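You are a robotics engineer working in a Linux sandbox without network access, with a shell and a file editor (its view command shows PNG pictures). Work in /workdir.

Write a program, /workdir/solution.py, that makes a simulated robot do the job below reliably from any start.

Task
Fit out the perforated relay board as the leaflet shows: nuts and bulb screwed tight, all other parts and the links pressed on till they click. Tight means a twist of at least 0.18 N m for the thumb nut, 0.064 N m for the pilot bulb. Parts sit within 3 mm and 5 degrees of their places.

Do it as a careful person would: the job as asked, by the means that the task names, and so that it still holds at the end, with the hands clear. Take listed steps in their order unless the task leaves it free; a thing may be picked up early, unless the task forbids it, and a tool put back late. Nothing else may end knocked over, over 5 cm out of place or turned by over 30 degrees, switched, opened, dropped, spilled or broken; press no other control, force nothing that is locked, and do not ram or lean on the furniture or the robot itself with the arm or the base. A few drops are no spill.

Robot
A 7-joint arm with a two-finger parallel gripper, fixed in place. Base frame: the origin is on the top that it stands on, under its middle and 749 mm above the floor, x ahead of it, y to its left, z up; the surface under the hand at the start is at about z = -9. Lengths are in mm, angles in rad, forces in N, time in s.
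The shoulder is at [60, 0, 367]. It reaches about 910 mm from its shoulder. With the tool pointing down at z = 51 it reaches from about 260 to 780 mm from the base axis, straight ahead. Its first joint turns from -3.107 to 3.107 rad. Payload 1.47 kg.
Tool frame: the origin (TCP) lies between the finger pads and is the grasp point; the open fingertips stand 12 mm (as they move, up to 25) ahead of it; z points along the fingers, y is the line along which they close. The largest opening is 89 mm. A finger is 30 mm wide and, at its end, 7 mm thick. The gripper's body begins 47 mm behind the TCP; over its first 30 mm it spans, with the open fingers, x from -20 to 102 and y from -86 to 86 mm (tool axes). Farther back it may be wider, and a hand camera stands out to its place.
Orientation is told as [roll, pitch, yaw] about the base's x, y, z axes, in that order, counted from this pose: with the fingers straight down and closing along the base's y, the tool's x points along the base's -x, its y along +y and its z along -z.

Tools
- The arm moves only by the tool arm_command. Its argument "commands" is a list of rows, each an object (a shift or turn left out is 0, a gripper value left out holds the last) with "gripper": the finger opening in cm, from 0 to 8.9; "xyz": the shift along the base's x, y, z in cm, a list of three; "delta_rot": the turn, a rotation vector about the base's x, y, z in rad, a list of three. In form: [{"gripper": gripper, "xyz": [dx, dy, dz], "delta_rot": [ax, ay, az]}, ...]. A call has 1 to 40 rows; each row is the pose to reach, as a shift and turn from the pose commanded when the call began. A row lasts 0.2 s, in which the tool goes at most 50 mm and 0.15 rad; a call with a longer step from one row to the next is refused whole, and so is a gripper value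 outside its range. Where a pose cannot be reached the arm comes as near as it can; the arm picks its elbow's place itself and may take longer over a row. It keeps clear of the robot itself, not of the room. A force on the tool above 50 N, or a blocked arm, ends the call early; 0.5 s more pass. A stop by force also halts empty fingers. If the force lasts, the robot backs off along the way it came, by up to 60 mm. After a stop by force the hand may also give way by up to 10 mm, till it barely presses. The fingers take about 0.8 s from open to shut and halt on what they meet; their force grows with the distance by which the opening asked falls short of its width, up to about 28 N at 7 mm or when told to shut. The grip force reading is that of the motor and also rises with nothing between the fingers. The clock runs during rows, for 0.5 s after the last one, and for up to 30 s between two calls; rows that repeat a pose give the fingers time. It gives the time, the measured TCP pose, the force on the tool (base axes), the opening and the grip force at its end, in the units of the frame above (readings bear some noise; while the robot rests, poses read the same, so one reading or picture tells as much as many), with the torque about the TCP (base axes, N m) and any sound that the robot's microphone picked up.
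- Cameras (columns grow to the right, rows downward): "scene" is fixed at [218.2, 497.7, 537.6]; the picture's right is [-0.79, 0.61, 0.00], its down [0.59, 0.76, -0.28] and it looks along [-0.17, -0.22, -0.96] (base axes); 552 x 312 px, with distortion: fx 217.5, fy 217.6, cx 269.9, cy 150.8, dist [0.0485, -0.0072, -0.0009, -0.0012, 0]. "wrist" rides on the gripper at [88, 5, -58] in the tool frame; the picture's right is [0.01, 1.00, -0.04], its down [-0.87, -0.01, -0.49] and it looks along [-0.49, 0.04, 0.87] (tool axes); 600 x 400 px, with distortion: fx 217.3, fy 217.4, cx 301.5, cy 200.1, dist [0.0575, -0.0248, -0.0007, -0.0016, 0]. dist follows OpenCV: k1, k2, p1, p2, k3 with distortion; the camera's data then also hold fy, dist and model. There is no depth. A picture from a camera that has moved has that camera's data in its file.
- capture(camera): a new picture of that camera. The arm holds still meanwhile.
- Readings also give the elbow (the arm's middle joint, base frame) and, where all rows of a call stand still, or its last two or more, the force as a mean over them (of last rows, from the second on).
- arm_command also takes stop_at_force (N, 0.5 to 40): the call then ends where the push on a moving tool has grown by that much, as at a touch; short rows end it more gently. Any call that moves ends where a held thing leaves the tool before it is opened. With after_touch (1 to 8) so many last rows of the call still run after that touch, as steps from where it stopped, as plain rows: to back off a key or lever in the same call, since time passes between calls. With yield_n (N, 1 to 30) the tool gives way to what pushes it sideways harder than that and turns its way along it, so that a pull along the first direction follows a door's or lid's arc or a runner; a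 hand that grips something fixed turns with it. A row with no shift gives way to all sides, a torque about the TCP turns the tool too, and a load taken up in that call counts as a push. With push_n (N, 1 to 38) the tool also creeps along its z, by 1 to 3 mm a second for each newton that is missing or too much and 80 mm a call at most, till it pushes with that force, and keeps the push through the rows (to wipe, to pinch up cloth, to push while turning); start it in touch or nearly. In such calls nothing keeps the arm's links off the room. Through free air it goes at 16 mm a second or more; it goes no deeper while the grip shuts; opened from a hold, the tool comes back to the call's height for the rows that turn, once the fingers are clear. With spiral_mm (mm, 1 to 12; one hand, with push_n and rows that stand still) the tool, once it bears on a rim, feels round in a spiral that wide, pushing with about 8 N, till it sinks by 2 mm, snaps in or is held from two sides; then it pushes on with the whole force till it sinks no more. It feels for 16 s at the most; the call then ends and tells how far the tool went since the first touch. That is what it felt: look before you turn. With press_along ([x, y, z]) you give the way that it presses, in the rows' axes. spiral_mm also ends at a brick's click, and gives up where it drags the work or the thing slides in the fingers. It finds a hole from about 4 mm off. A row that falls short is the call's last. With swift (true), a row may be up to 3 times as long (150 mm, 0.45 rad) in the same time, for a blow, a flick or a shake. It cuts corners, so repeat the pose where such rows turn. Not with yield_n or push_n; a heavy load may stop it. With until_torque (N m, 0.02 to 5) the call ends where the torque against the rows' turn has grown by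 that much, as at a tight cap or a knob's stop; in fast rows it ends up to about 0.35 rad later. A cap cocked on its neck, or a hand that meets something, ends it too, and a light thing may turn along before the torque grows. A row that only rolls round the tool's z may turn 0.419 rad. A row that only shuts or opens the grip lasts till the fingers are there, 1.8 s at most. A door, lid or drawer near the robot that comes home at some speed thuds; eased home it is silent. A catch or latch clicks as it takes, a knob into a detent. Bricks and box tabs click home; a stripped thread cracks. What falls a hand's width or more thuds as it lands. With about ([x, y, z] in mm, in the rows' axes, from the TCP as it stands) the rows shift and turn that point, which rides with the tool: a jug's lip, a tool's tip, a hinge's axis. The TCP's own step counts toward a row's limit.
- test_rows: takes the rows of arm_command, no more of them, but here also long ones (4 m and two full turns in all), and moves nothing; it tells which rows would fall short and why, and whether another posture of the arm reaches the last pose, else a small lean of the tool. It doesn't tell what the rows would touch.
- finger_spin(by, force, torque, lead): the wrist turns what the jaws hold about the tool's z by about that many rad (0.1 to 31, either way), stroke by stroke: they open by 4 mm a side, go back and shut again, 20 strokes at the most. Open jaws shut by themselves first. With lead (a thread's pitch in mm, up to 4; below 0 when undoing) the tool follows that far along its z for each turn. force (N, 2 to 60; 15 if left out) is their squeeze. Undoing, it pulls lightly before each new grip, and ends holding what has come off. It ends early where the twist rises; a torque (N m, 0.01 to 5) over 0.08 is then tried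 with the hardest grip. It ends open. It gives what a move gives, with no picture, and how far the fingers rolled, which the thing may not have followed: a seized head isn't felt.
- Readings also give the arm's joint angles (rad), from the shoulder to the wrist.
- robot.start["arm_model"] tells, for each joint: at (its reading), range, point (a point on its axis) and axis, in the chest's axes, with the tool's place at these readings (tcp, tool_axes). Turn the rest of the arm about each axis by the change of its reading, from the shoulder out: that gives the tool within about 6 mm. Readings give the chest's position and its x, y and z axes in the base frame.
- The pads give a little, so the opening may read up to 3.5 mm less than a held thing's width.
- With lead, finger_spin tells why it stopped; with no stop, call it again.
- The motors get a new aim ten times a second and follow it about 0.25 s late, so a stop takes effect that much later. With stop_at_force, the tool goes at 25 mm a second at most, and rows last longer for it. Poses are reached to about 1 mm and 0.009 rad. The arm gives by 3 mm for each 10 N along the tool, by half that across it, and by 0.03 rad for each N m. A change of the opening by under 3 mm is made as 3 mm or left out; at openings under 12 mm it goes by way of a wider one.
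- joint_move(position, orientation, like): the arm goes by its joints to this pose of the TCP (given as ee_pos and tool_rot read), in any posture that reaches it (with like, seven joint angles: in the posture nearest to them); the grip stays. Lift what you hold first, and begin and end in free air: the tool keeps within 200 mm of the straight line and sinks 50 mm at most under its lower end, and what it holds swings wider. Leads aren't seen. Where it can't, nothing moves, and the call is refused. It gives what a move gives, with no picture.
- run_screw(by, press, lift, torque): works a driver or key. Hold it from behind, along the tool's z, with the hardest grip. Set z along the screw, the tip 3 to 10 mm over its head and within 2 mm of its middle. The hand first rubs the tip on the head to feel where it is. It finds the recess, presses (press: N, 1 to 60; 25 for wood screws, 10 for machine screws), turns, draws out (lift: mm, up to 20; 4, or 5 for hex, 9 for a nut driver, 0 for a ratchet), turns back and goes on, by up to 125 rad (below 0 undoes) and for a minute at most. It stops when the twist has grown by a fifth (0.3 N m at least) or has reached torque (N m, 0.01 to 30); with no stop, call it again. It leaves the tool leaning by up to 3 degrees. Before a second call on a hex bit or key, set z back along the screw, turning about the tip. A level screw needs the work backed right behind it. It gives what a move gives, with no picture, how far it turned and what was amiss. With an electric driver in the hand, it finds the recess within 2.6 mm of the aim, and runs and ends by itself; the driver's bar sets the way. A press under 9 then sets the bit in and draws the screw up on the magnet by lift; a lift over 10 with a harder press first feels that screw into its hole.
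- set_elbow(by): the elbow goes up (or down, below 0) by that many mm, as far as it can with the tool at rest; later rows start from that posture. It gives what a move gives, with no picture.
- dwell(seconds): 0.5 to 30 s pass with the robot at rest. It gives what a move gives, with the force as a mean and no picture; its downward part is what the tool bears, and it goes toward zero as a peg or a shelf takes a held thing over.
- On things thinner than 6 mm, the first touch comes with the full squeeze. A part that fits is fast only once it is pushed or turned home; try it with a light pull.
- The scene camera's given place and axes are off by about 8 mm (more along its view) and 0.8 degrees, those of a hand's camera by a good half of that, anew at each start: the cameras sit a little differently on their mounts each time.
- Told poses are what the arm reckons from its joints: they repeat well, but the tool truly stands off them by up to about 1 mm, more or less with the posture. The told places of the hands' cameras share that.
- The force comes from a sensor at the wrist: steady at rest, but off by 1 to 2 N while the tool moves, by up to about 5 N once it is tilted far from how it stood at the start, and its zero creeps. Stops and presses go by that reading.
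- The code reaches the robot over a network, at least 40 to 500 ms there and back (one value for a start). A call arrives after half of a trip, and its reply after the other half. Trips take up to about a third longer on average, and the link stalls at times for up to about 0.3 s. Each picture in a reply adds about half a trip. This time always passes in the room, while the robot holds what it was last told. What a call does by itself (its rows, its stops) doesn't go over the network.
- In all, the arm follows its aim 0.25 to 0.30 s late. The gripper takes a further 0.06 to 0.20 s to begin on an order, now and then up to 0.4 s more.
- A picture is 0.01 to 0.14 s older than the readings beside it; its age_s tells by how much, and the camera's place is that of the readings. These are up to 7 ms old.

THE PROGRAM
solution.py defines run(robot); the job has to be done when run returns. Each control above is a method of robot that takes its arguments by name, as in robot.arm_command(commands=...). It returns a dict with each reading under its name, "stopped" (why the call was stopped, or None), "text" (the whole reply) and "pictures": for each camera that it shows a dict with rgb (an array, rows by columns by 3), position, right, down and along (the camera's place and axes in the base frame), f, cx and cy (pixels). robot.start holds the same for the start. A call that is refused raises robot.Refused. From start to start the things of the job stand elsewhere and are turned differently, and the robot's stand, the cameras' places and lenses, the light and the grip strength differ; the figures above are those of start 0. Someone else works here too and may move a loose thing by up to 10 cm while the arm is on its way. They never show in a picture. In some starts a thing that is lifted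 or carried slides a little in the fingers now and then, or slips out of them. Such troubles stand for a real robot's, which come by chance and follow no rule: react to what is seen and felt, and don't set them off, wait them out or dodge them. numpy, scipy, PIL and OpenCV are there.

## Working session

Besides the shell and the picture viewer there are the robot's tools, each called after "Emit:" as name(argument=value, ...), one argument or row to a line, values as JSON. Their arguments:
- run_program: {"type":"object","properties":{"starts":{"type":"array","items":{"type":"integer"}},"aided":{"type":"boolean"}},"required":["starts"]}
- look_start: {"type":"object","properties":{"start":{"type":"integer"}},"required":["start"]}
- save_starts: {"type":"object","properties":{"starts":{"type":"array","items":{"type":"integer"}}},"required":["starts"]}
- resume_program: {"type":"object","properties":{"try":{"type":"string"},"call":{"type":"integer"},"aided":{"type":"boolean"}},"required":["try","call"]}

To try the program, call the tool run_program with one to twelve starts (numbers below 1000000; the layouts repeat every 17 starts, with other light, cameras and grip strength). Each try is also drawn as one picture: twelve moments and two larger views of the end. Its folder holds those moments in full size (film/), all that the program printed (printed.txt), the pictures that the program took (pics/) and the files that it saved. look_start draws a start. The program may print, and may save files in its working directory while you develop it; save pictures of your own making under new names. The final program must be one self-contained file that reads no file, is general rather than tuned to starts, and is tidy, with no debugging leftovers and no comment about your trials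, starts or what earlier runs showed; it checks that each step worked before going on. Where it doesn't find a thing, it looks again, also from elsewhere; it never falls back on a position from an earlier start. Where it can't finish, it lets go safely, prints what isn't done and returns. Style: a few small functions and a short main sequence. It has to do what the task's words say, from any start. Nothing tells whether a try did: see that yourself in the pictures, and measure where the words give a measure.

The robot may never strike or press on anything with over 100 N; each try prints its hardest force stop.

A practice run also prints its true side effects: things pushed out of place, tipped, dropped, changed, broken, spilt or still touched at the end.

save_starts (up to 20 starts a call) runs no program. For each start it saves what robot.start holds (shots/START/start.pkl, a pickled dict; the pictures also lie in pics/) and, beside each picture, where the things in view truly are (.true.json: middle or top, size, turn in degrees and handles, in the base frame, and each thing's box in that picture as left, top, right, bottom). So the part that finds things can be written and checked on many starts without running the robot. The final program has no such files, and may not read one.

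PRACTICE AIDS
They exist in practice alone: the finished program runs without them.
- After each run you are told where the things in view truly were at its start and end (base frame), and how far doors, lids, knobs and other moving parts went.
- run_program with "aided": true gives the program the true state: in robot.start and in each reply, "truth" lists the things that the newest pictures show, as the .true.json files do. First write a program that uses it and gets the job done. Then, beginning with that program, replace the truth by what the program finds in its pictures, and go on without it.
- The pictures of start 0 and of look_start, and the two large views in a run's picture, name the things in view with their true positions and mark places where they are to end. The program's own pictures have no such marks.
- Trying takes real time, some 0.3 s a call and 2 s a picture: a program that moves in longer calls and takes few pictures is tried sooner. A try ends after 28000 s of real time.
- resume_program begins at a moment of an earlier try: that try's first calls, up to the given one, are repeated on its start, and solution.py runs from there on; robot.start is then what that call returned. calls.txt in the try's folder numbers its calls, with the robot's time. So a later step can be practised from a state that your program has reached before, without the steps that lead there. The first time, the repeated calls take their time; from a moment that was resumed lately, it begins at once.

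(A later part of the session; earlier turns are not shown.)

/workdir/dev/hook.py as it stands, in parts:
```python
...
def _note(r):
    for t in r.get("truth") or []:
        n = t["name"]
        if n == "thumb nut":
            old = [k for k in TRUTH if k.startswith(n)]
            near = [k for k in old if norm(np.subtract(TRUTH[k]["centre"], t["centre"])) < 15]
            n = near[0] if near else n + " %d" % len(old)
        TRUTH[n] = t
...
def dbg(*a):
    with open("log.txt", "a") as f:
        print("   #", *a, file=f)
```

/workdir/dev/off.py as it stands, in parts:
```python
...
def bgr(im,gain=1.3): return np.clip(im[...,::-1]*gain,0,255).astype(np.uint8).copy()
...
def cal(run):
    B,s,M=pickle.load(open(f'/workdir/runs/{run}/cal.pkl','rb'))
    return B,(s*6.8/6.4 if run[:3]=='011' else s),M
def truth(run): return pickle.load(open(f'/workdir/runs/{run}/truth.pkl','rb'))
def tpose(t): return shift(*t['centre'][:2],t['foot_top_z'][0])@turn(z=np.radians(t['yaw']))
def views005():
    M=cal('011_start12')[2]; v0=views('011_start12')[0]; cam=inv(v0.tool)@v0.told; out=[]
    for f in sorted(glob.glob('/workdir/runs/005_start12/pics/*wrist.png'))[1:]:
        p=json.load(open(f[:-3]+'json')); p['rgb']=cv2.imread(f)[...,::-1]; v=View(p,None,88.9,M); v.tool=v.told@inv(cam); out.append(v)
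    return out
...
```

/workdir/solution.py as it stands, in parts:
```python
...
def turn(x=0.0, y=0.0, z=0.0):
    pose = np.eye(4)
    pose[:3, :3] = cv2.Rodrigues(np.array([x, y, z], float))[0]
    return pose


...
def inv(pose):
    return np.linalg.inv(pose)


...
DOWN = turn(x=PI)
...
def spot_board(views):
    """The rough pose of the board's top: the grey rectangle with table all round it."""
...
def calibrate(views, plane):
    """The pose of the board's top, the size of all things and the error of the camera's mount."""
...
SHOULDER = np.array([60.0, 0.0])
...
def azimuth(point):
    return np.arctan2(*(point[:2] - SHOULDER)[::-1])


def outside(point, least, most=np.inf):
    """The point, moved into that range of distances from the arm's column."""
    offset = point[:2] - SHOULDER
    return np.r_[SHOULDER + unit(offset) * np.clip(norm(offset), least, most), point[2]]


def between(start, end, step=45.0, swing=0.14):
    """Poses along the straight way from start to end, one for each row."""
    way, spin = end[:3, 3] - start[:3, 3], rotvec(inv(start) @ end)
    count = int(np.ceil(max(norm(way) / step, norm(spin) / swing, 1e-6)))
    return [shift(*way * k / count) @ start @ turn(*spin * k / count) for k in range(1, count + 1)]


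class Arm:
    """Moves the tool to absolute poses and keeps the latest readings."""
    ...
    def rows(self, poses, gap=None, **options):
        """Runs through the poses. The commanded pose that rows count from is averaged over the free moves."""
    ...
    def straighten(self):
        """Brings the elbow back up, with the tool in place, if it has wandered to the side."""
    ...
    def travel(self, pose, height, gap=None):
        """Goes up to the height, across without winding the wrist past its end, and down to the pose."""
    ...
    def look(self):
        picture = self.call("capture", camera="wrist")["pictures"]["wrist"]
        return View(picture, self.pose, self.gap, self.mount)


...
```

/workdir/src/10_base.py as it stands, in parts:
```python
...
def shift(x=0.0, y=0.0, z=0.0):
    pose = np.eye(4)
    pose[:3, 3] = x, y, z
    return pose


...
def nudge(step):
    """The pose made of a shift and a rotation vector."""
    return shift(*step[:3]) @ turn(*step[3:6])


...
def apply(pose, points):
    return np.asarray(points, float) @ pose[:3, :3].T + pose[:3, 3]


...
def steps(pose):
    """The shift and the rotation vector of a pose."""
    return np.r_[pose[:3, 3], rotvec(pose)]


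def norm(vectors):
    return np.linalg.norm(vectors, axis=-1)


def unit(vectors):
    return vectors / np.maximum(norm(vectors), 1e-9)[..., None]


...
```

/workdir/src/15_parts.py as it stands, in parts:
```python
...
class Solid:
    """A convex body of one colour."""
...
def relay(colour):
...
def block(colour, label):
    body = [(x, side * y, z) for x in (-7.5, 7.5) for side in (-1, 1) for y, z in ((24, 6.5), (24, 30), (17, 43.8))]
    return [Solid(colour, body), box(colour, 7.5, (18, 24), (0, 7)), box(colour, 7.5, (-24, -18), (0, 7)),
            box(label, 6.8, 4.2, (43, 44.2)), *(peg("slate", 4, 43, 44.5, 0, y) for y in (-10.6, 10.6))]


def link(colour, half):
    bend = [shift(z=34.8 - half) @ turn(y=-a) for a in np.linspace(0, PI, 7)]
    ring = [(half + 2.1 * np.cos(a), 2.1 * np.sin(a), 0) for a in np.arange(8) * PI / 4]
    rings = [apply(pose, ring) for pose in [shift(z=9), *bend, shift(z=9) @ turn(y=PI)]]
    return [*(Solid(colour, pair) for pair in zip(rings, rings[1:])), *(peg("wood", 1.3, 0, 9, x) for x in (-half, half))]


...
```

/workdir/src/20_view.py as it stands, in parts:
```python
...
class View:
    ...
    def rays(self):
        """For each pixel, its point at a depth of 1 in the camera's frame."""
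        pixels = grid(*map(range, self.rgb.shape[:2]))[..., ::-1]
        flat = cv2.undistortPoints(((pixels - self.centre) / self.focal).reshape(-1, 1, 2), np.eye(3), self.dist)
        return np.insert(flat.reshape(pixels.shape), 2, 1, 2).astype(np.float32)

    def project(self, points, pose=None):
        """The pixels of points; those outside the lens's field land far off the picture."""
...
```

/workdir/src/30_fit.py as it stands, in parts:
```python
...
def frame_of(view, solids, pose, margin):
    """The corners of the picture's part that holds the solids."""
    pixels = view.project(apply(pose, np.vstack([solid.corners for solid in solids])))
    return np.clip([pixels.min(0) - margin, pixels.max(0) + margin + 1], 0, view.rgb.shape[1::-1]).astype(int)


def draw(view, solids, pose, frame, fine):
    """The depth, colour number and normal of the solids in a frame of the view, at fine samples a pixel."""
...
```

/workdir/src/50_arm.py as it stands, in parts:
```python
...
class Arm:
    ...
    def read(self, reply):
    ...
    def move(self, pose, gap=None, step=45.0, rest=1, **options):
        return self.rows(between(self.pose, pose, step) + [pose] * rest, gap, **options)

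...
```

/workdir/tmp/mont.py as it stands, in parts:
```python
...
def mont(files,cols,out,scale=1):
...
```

```bash
cd /workdir && cat >> src/30_fit.py <<'E'


def smooth(image, sigma):
    return cv2.GaussianBlur(np.asarray(image, np.float32), (0, 0), sigma).reshape(image.shape)


def spread(image, known, sigma):
    """The image made up from its known pixels alone, near ones first."""
    both = np.dstack([image * known[..., None], known])
    both = smooth(both, sigma) + 0.01 * smooth(both, 3 * sigma) + 1e-5 * both.mean((0, 1)) + 1e-20
    return both[..., :-1] / both[..., -1:]


def compare(view, solids, pose, usable, blur):
    """Normal equations for the nudge of the pose that makes the drawn solids match the picture."""
    frame = frame_of(view, solids, pose, 6 + 3 * blur)
    window, size = np.s_[frame[0, 1]:frame[1, 1], frame[0, 0]:frame[1, 0]], frame[1] - frame[0]
    if size.min() < 8:
        return np.zeros((7, 7))
    fine = int(np.clip(250 / np.sqrt(size.prod()), 1, 4))
    depth, colours, normals = draw(view, solids, pose, frame, fine)
    layers = [np.isfinite(depth), np.nan_to_num(depth, posinf=0)]
    for colour in np.unique(colours)[1:]:
        layers += [colours == colour, 0.5 * normals * (colours == colour)[..., None]]
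    layers = np.dstack(layers).astype(np.float32).reshape(size[1], fine, size[0], fine, -1).mean((1, 3))
    inside, usable = layers[..., 0] > 0, usable[window]
    if (inside & usable).sum() < 8:
        return np.zeros((7, 7))
    away = ndimage.distance_transform_edt(~inside)
    depth = spread(layers[..., 1:2] / (layers[..., :1] + 1e-9), inside, 3)
    ground = spread(view.rgb[window], (away > 1.5 + blur) & usable, 2 + blur)
    layers = smooth(layers, np.hypot(blur, 0.7))
    used = (away < 2 + 2 * blur) & (smooth(usable, blur) > 0.9)
    model, real = ground * (1 - layers[..., :1]), smooth(view.rgb[window], blur)
    basis = layers[used][:, 2:].astype(float)
    solve = np.linalg.solve(basis.T @ basis + 0.01 * np.eye(basis.shape[1]), basis.T)
    model += layers[..., 2:] @ (solve @ (real - model)[used])
    points = apply(inv(pose) @ view.pose, (view.rays[window] * depth)[used])
    pixels = [view.project(apply(pose @ nudge(step), points)) for step in 1e-3 * np.eye(7, 6)]
    slopes = np.stack(np.gradient(model, axis=(1, 0)), -1)[used]
    terms = np.dstack([slopes @ (1e3 * (np.dstack(pixels[:6]) - pixels[6][..., None])), (real - model)[used]])
    terms -= np.tensordot(basis, np.tensordot(solve, terms, 1), 1)
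    shadow = unit(ground[used])[..., None]
    terms -= 0.6 * shadow * (shadow * terms).sum(1, keepdims=True)
    error = norm(terms[..., 6])
    terms = (terms / np.hypot(error, 2 * np.median(error) + 1)[:, None, None]).reshape(-1, 7)
    compare.dbg = real, model, used
    return terms.T @ terms / (2 + 6 * blur ** 2)


def match(views, solids, pose, doubt, blurs=(2, 2, 1.5, 1, 1, .7, .7, .7)):
    """The pose refined on pairs of a view and its usable pixels; doubt limits each of its six ways to move."""
    total, stiffness = np.zeros(6), 1 / np.square(doubt)
    for blur in blurs:
        sums = sum(compare(view, solids, pose @ nudge(total), usable, blur) for view, usable in views)
        total -= np.linalg.solve(sums[:6, :6] + np.diag(stiffness), sums[:6, 6] + stiffness * total)
    match.sd = np.sqrt(np.diag(np.linalg.inv(sums[:6, :6] + np.diag(stiffness))))
    return pose @ nudge(total)
E
cat >> dev/off.py <<'E'
def scaled(solids,s): return [Solid(o.colour,o.corners*s) for o in solids]
def tpose2(n,t,s=1): return tpose(t)@shift(y=-7*s if 'relay' in n else 0)
E
cat > tmp/t1.py <<'E'
exec(open('dev/off.py').read())
V=views005()[12:]; T=truth('011_start12'); B,s,M=cal('011_start12')
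SH={'grey overload relay':relay('grey'),'blue overload relay':relay('sky'),'fuse base':FUSE_BASE,'safety breaker':BREAKER,'surface switch':SWITCH,'batten lampholder':LAMPHOLDER,'pilot bulb':BULB,'fuse carrier':CARRIER,'blue terminal block':block('blue','white'),'thumb nut 1':NUT,'red terminal link':link('red',8),'red dial cover':[peg('red',8,0,11)]}
ims=[]; ok=np.ones((400,600),bool)
for n,sh in SH.items():
    sh=scaled(sh,s); P=tpose2(n,T[n],s); c=np.array(T[n]['centre']); cand=[]
    for v in V:
        uv=v.project(c); d=norm(v.pose[:3,3]-c)
        if 70<uv[0]<530 and 50<uv[1]<230: cand.append((d,(v.pose[2,3]-c[2])/d,v))
    cand.sort(key=lambda x:x[0]); a=cand[0]; b=min(cand[1:5],key=lambda x:x[1]*x[0])
    t=time.time(); Q=match([(x[2],ok) for x in cand[:5]],sh,P,[5,5,3,.001,.001,.1]); print(n,steps(inv(P)@Q),match.sd,'%.2fs'%(time.time()-t))
    for d,e,v in (a,b):
        compare(v,sh,Q,ok,.3); real,model,used=compare.dbg; k=195/max(real.shape)
        ims+=[cv2.resize(bgr(x,1.5),None,fx=k,fy=k,interpolation=cv2.INTER_CUBIC) for x in (real,model)]
mont(ims,8,'tmp/a.png')
E
python3 tmp/t1.py
```

```text
grey overload relay [ 0.22  0.03 -0.63  0.    0.    0.01] [0.07 0.07 0.09 0.   0.   0.  ] 0.89s
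blue overload relay [-0.12 -0.38 -0.11  0.01 -0.    0.01] [0.05 0.05 0.03 0.   0.   0.  ] 3.01s
fuse base [-0.66 -0.13 -0.73  0.    0.    0.02] [0.04 0.04 0.06 0.   0.   0.  ] 1.04s
safety breaker [ 0.2   0.6  -0.21  0.   -0.   -0.01] [0.03 0.03 0.04 0.   0.   0.  ] 1.33s
surface switch [-0.41 -0.19 -2.04  0.    0.    0.01] [0.06 0.04 0.08 0.   0.   0.  ] 0.94s
batten lampholder [-0.15 -0.09 -0.57 -0.    0.    0.01] [0.04 0.04 0.05 0.   0.   0.  ] 1.13sTraceback (most recent call last):
  File "/workdir/tmp/t1.py", line 10, in <module>
    cand.sort(key=lambda x:x[0]); a=cand[0]; b=min(cand[1:5],key=lambda x:x[1]*x[0])
                                               ~~~^^^^^^^^^^^^^^^^^^^^^^^^^^^^^^^^^^
ValueError: min() iterable argument is empty
```

View /workdir/tmp/a.png

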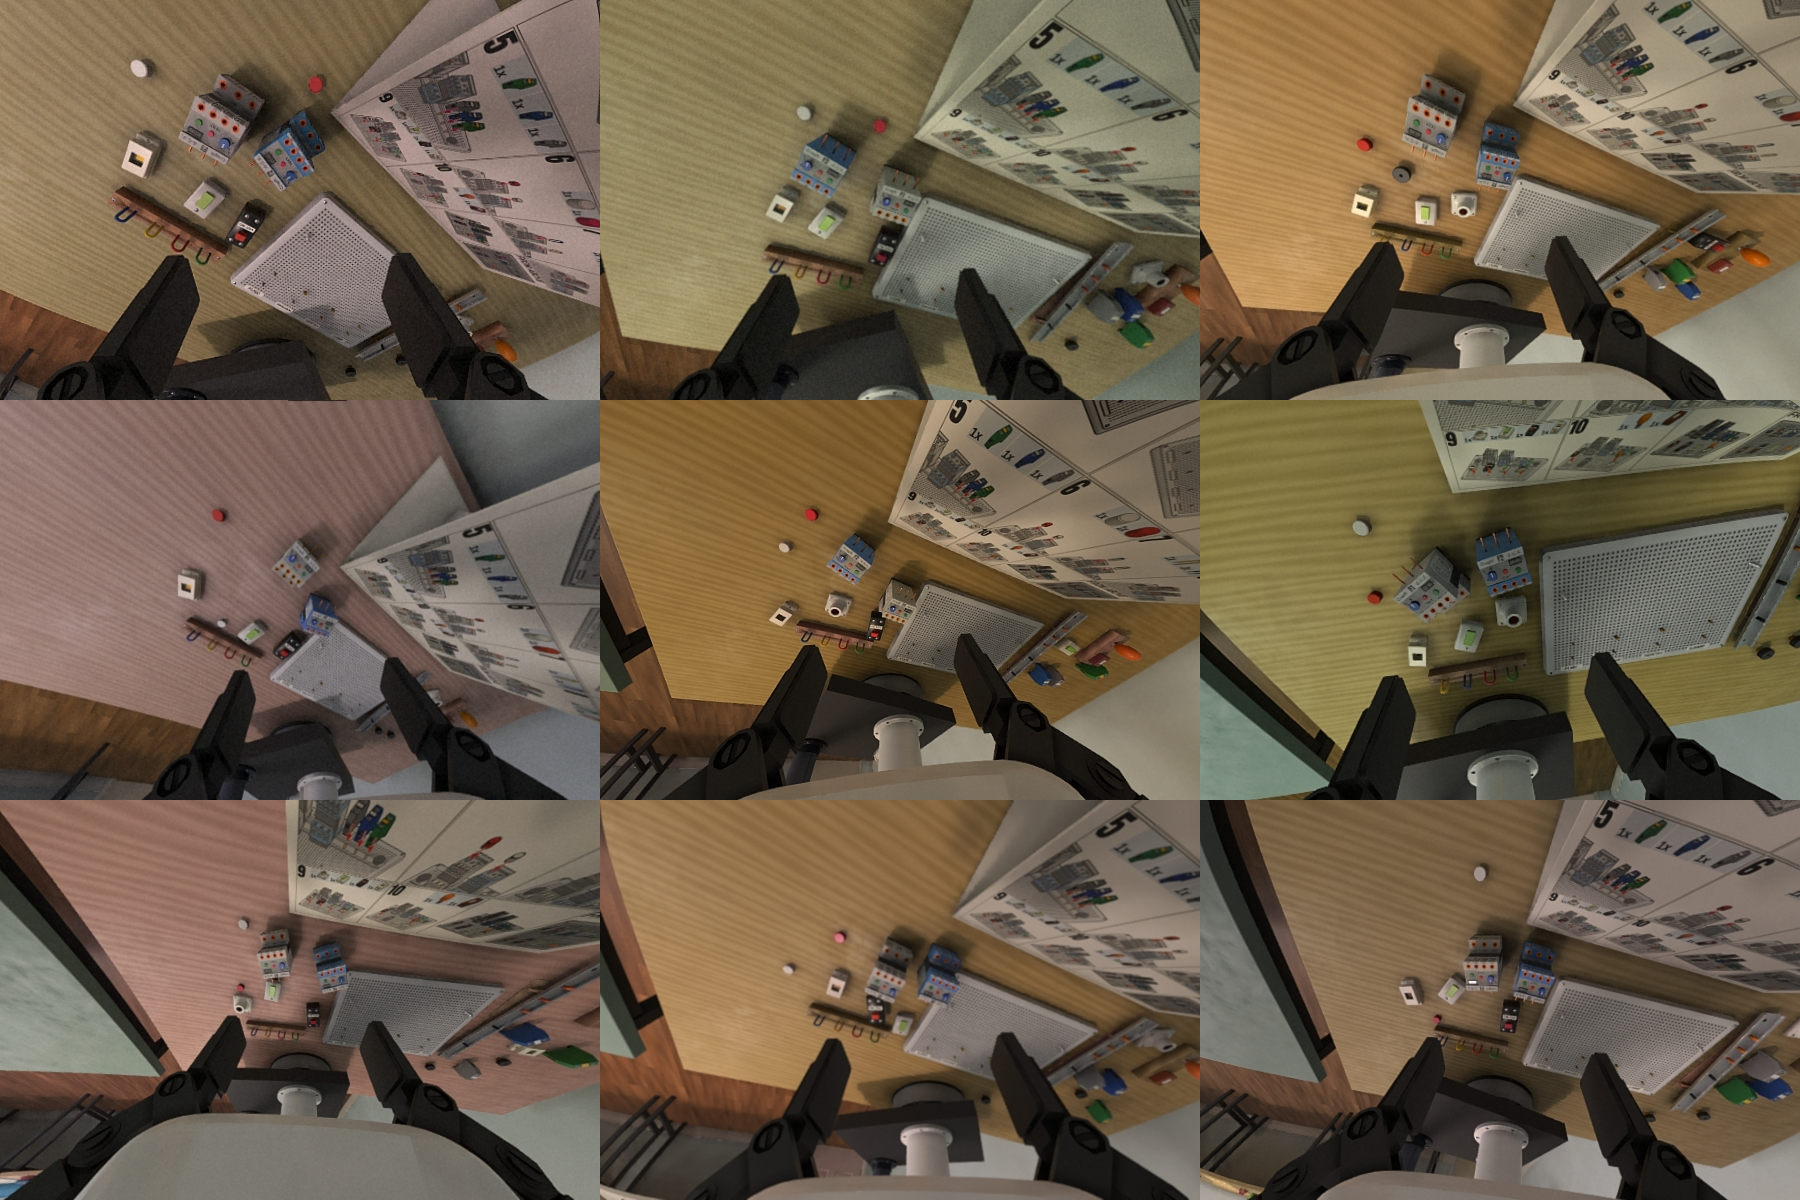

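```bash
cd /workdir && sed -i 's/V=views005()\[12:\];/V=views005()[12:]+views("012_start12")[15:17]+views("012_start12")[22:24]+views("014_start12")[:2];/; s/70<uv\[0\]<530 and 50<uv\[1\]<230/60<uv[0]<540 and 40<uv[1]<260/; s/cand\[1:5\]/cand[1:5] or cand/' tmp/t1.py && python3 tmp/t1.py
```

```text
grey overload relay [ 0.5  -0.46  0.23 -0.   -0.    0.  ] [0.05 0.05 0.03 0.   0.   0.  ] 2.10s
blue overload relay [-0.1  -0.35 -0.33  0.   -0.    0.  ] [0.05 0.05 0.02 0.   0.   0.  ] 3.21s
fuse base [-0.65 -0.02 -0.72  0.    0.    0.02] [0.04 0.03 0.04 0.   0.   0.  ] 1.15s
safety breaker [ 0.26  0.66 -0.12  0.   -0.   -0.02] [0.04 0.03 0.04 0.   0.   0.  ] 1.61s
surface switch [-0.28 -0.13 -1.86  0.    0.    0.01] [0.06 0.04 0.07 0.   0.   0.  ] 0.99s
batten lampholder [-0.16 -0.13 -0.54 -0.    0.    0.01] [0.04 0.04 0.05 0.   0.   0.  ] 1.15s
pilot bulb [-0.58 -0.44  1.67  0.    0.   -0.11] [0.1  0.14 0.18 0.   0.   0.03] 0.98s
fuse carrier [ 0.27  0.03 -1.39 -0.   -0.   -0.01] [0.06 0.07 0.16 0.   0.   0.01] 0.24s
blue terminal block [ 0.1  -0.25  1.19 -0.   -0.    0.01] [0.04 0.04 0.05 0.   0.   0.  ] 0.83s
thumb nut 1 [-0.63 -0.44  0.07  0.    0.   -0.08] [0.03 0.03 0.05 0.   0.   0.01] 0.87s
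red terminal link [-0.71 -0.38 -0.13  0.   -0.   -0.01] [0.05 0.04 0.08 0.   0.   0.  ] 0.61s
red dial cover [ 0.01  0.47 -0.49  0.   -0.    0.34] [0.1  0.07 0.13 0.   0.   0.03] 0.31s
```

View /workdir/tmp/a.png

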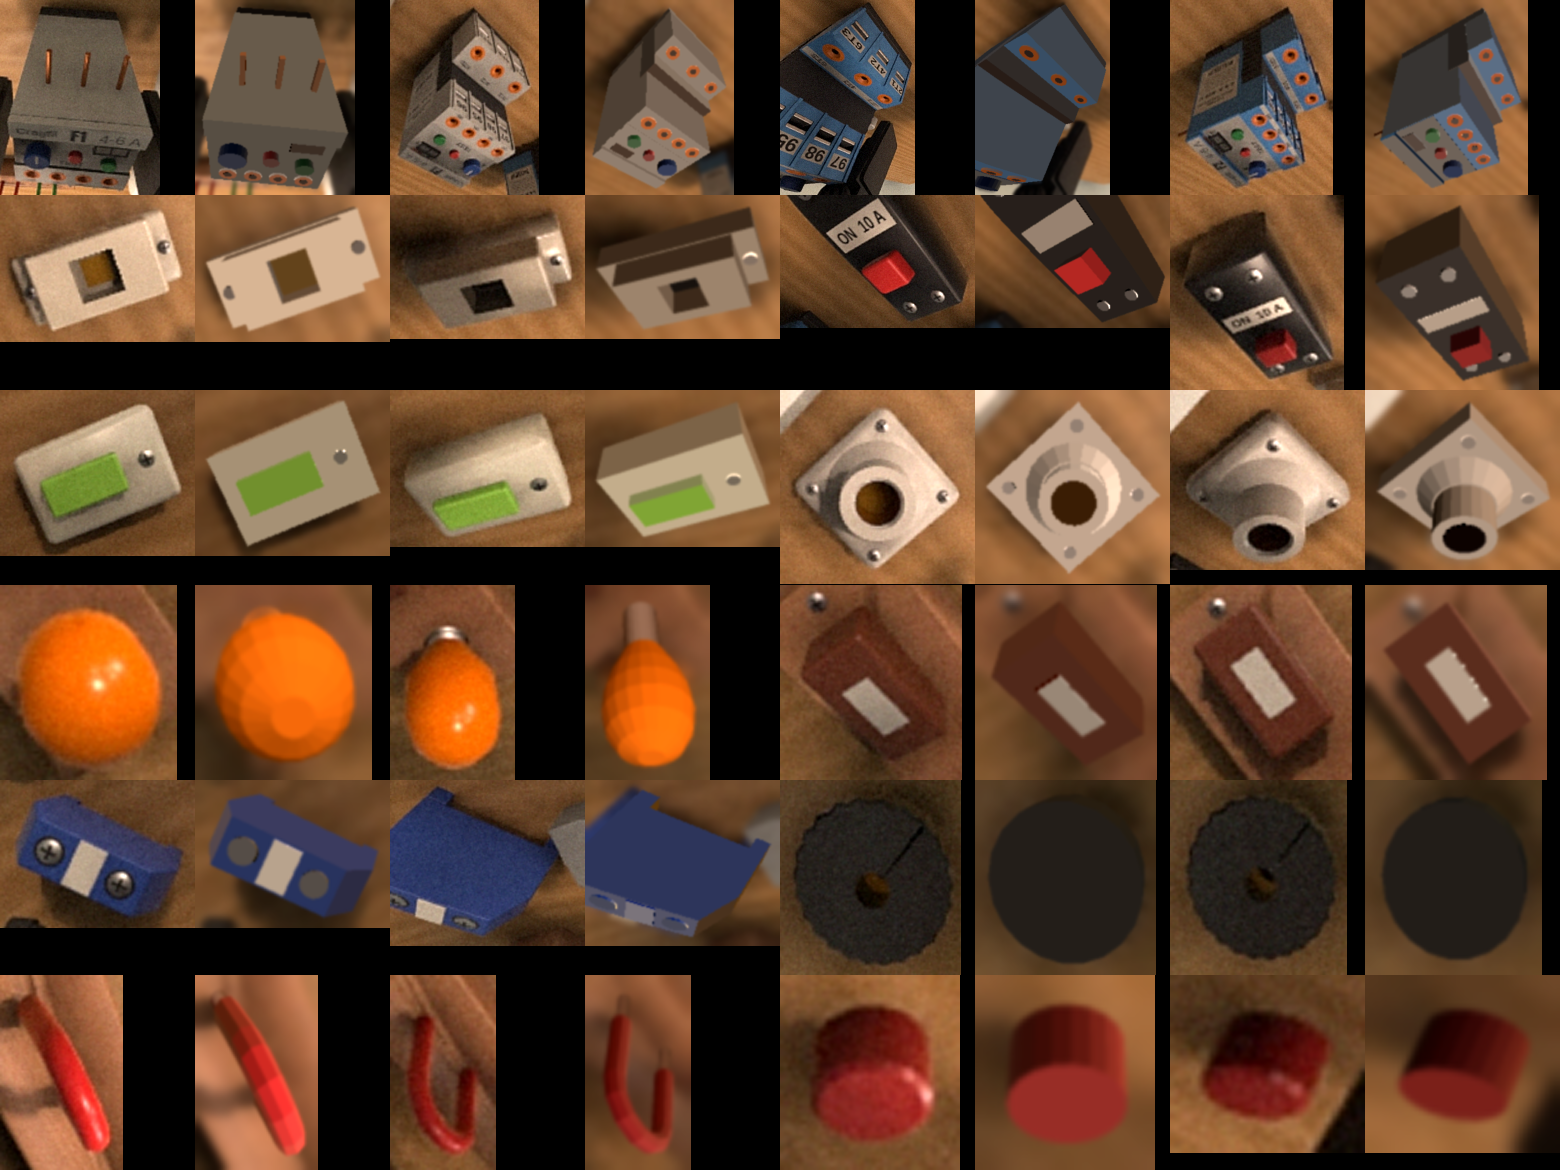

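```bash
cd /workdir
cat > dev/x_survey.py <<'E'
def tip(g): return np.sqrt(55**2-(g/2-9)**2)-29.9
def run(robot):
    arm = Arm(robot); _note(robot.start)
    arm.move(shift(z=max(0, 350 - arm.pose[2, 3])) @ arm.pose)
    azs = (-.8, 0, .8); V = []
    for az in (azs if azimuth(arm.pose[:3, 3]) < 0 else azs[::-1]):
        arm.travel(shift(*SHOULDER, 350) @ turn(z=az) @ shift(390) @ DOWN, 340, 0)
        arm.straighten()
        V.append(arm.look())
    B = spot_board(V); V = []
    for x, spin, lean, d in ((0, -2.1, .45, 170), (-70, -1.1, 0, 80), (0, 0, -.25, 120), (0, 1.1, .45, 170), (70, 2.1, 0, 80)):
        c = outside(apply(B, (x, 0, 0)), 250)
        P = shift(*c) @ turn(z=azimuth(c) + spin) @ DOWN @ turn(y=lean) @ shift(0, 0, -d)
        arm.travel(P, 120); arm.straighten(); V.append(arm.look())
    B, s, arm.mount = calibrate(V, B); touch = []
    for x in (70, -70):
        c = apply(B, (x, 30, 31))
        arm.travel(shift(*c) @ turn(z=azimuth(c)) @ DOWN, 120)
        arm.rows(between(arm.aim, shift(z=-14) @ arm.aim, 1), stop_at_force=4)
        touch.append(arm.pose[2, 3] - tip(arm.gap)); dbg("touch", touch[-1] - B[2, 3])
    for x, y in [(-240, -100), (-410, -90), (-420, 30), (-410, 150), (-250, 150), (-240, 30), (0, -130), (240, 30), (240, 150), (410, 150), (420, 30), (410, -90), (240, -100)]:
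        p = outside(apply(B, (x, y, 150)), 310, 720)
        arm.travel(shift(*p) @ turn(z=azimuth(p)) @ shift(-50) @ DOWN, 150); arm.look()
    _pk.dump(TRUTH, open("truth.pkl", "wb")); _pk.dump((B, s, arm.mount), open("cal.pkl", "wb")); _pk.dump(touch, open("touch.pkl", "wb"))
    many = V[0].focal[0] > 205
    for n, t in sorted(TRUTH.items(), key=lambda e: azimuth(np.array(e[1]["centre"]))):
        if "leaflet" in n: continue
        c = np.array(t["centre"])
        c[2] = max(u["foot_top_z"][1] for m, u in TRUTH.items() if "leaflet" not in m and norm((u["centre"] - c)[:2]) < 125) + 40
        for spin, back in ((-1.7, 0), (0, 45), (1.7, 20)) if many else ((0.3, 35),):
            p = outside(c, 290)
            try: arm.travel(shift(*p) @ turn(z=azimuth(p) + spin) @ shift(-back) @ DOWN, B[2, 3] + 115); arm.look()
            except Trouble: pass
    _pk.dump(TRUTH, open("truth2.pkl", "wb"))
E
cat src/*.py dev/hook.py dev/x_survey.py > solution.py; python3 -m py_compile solution.py
```

```text
(no output)
```

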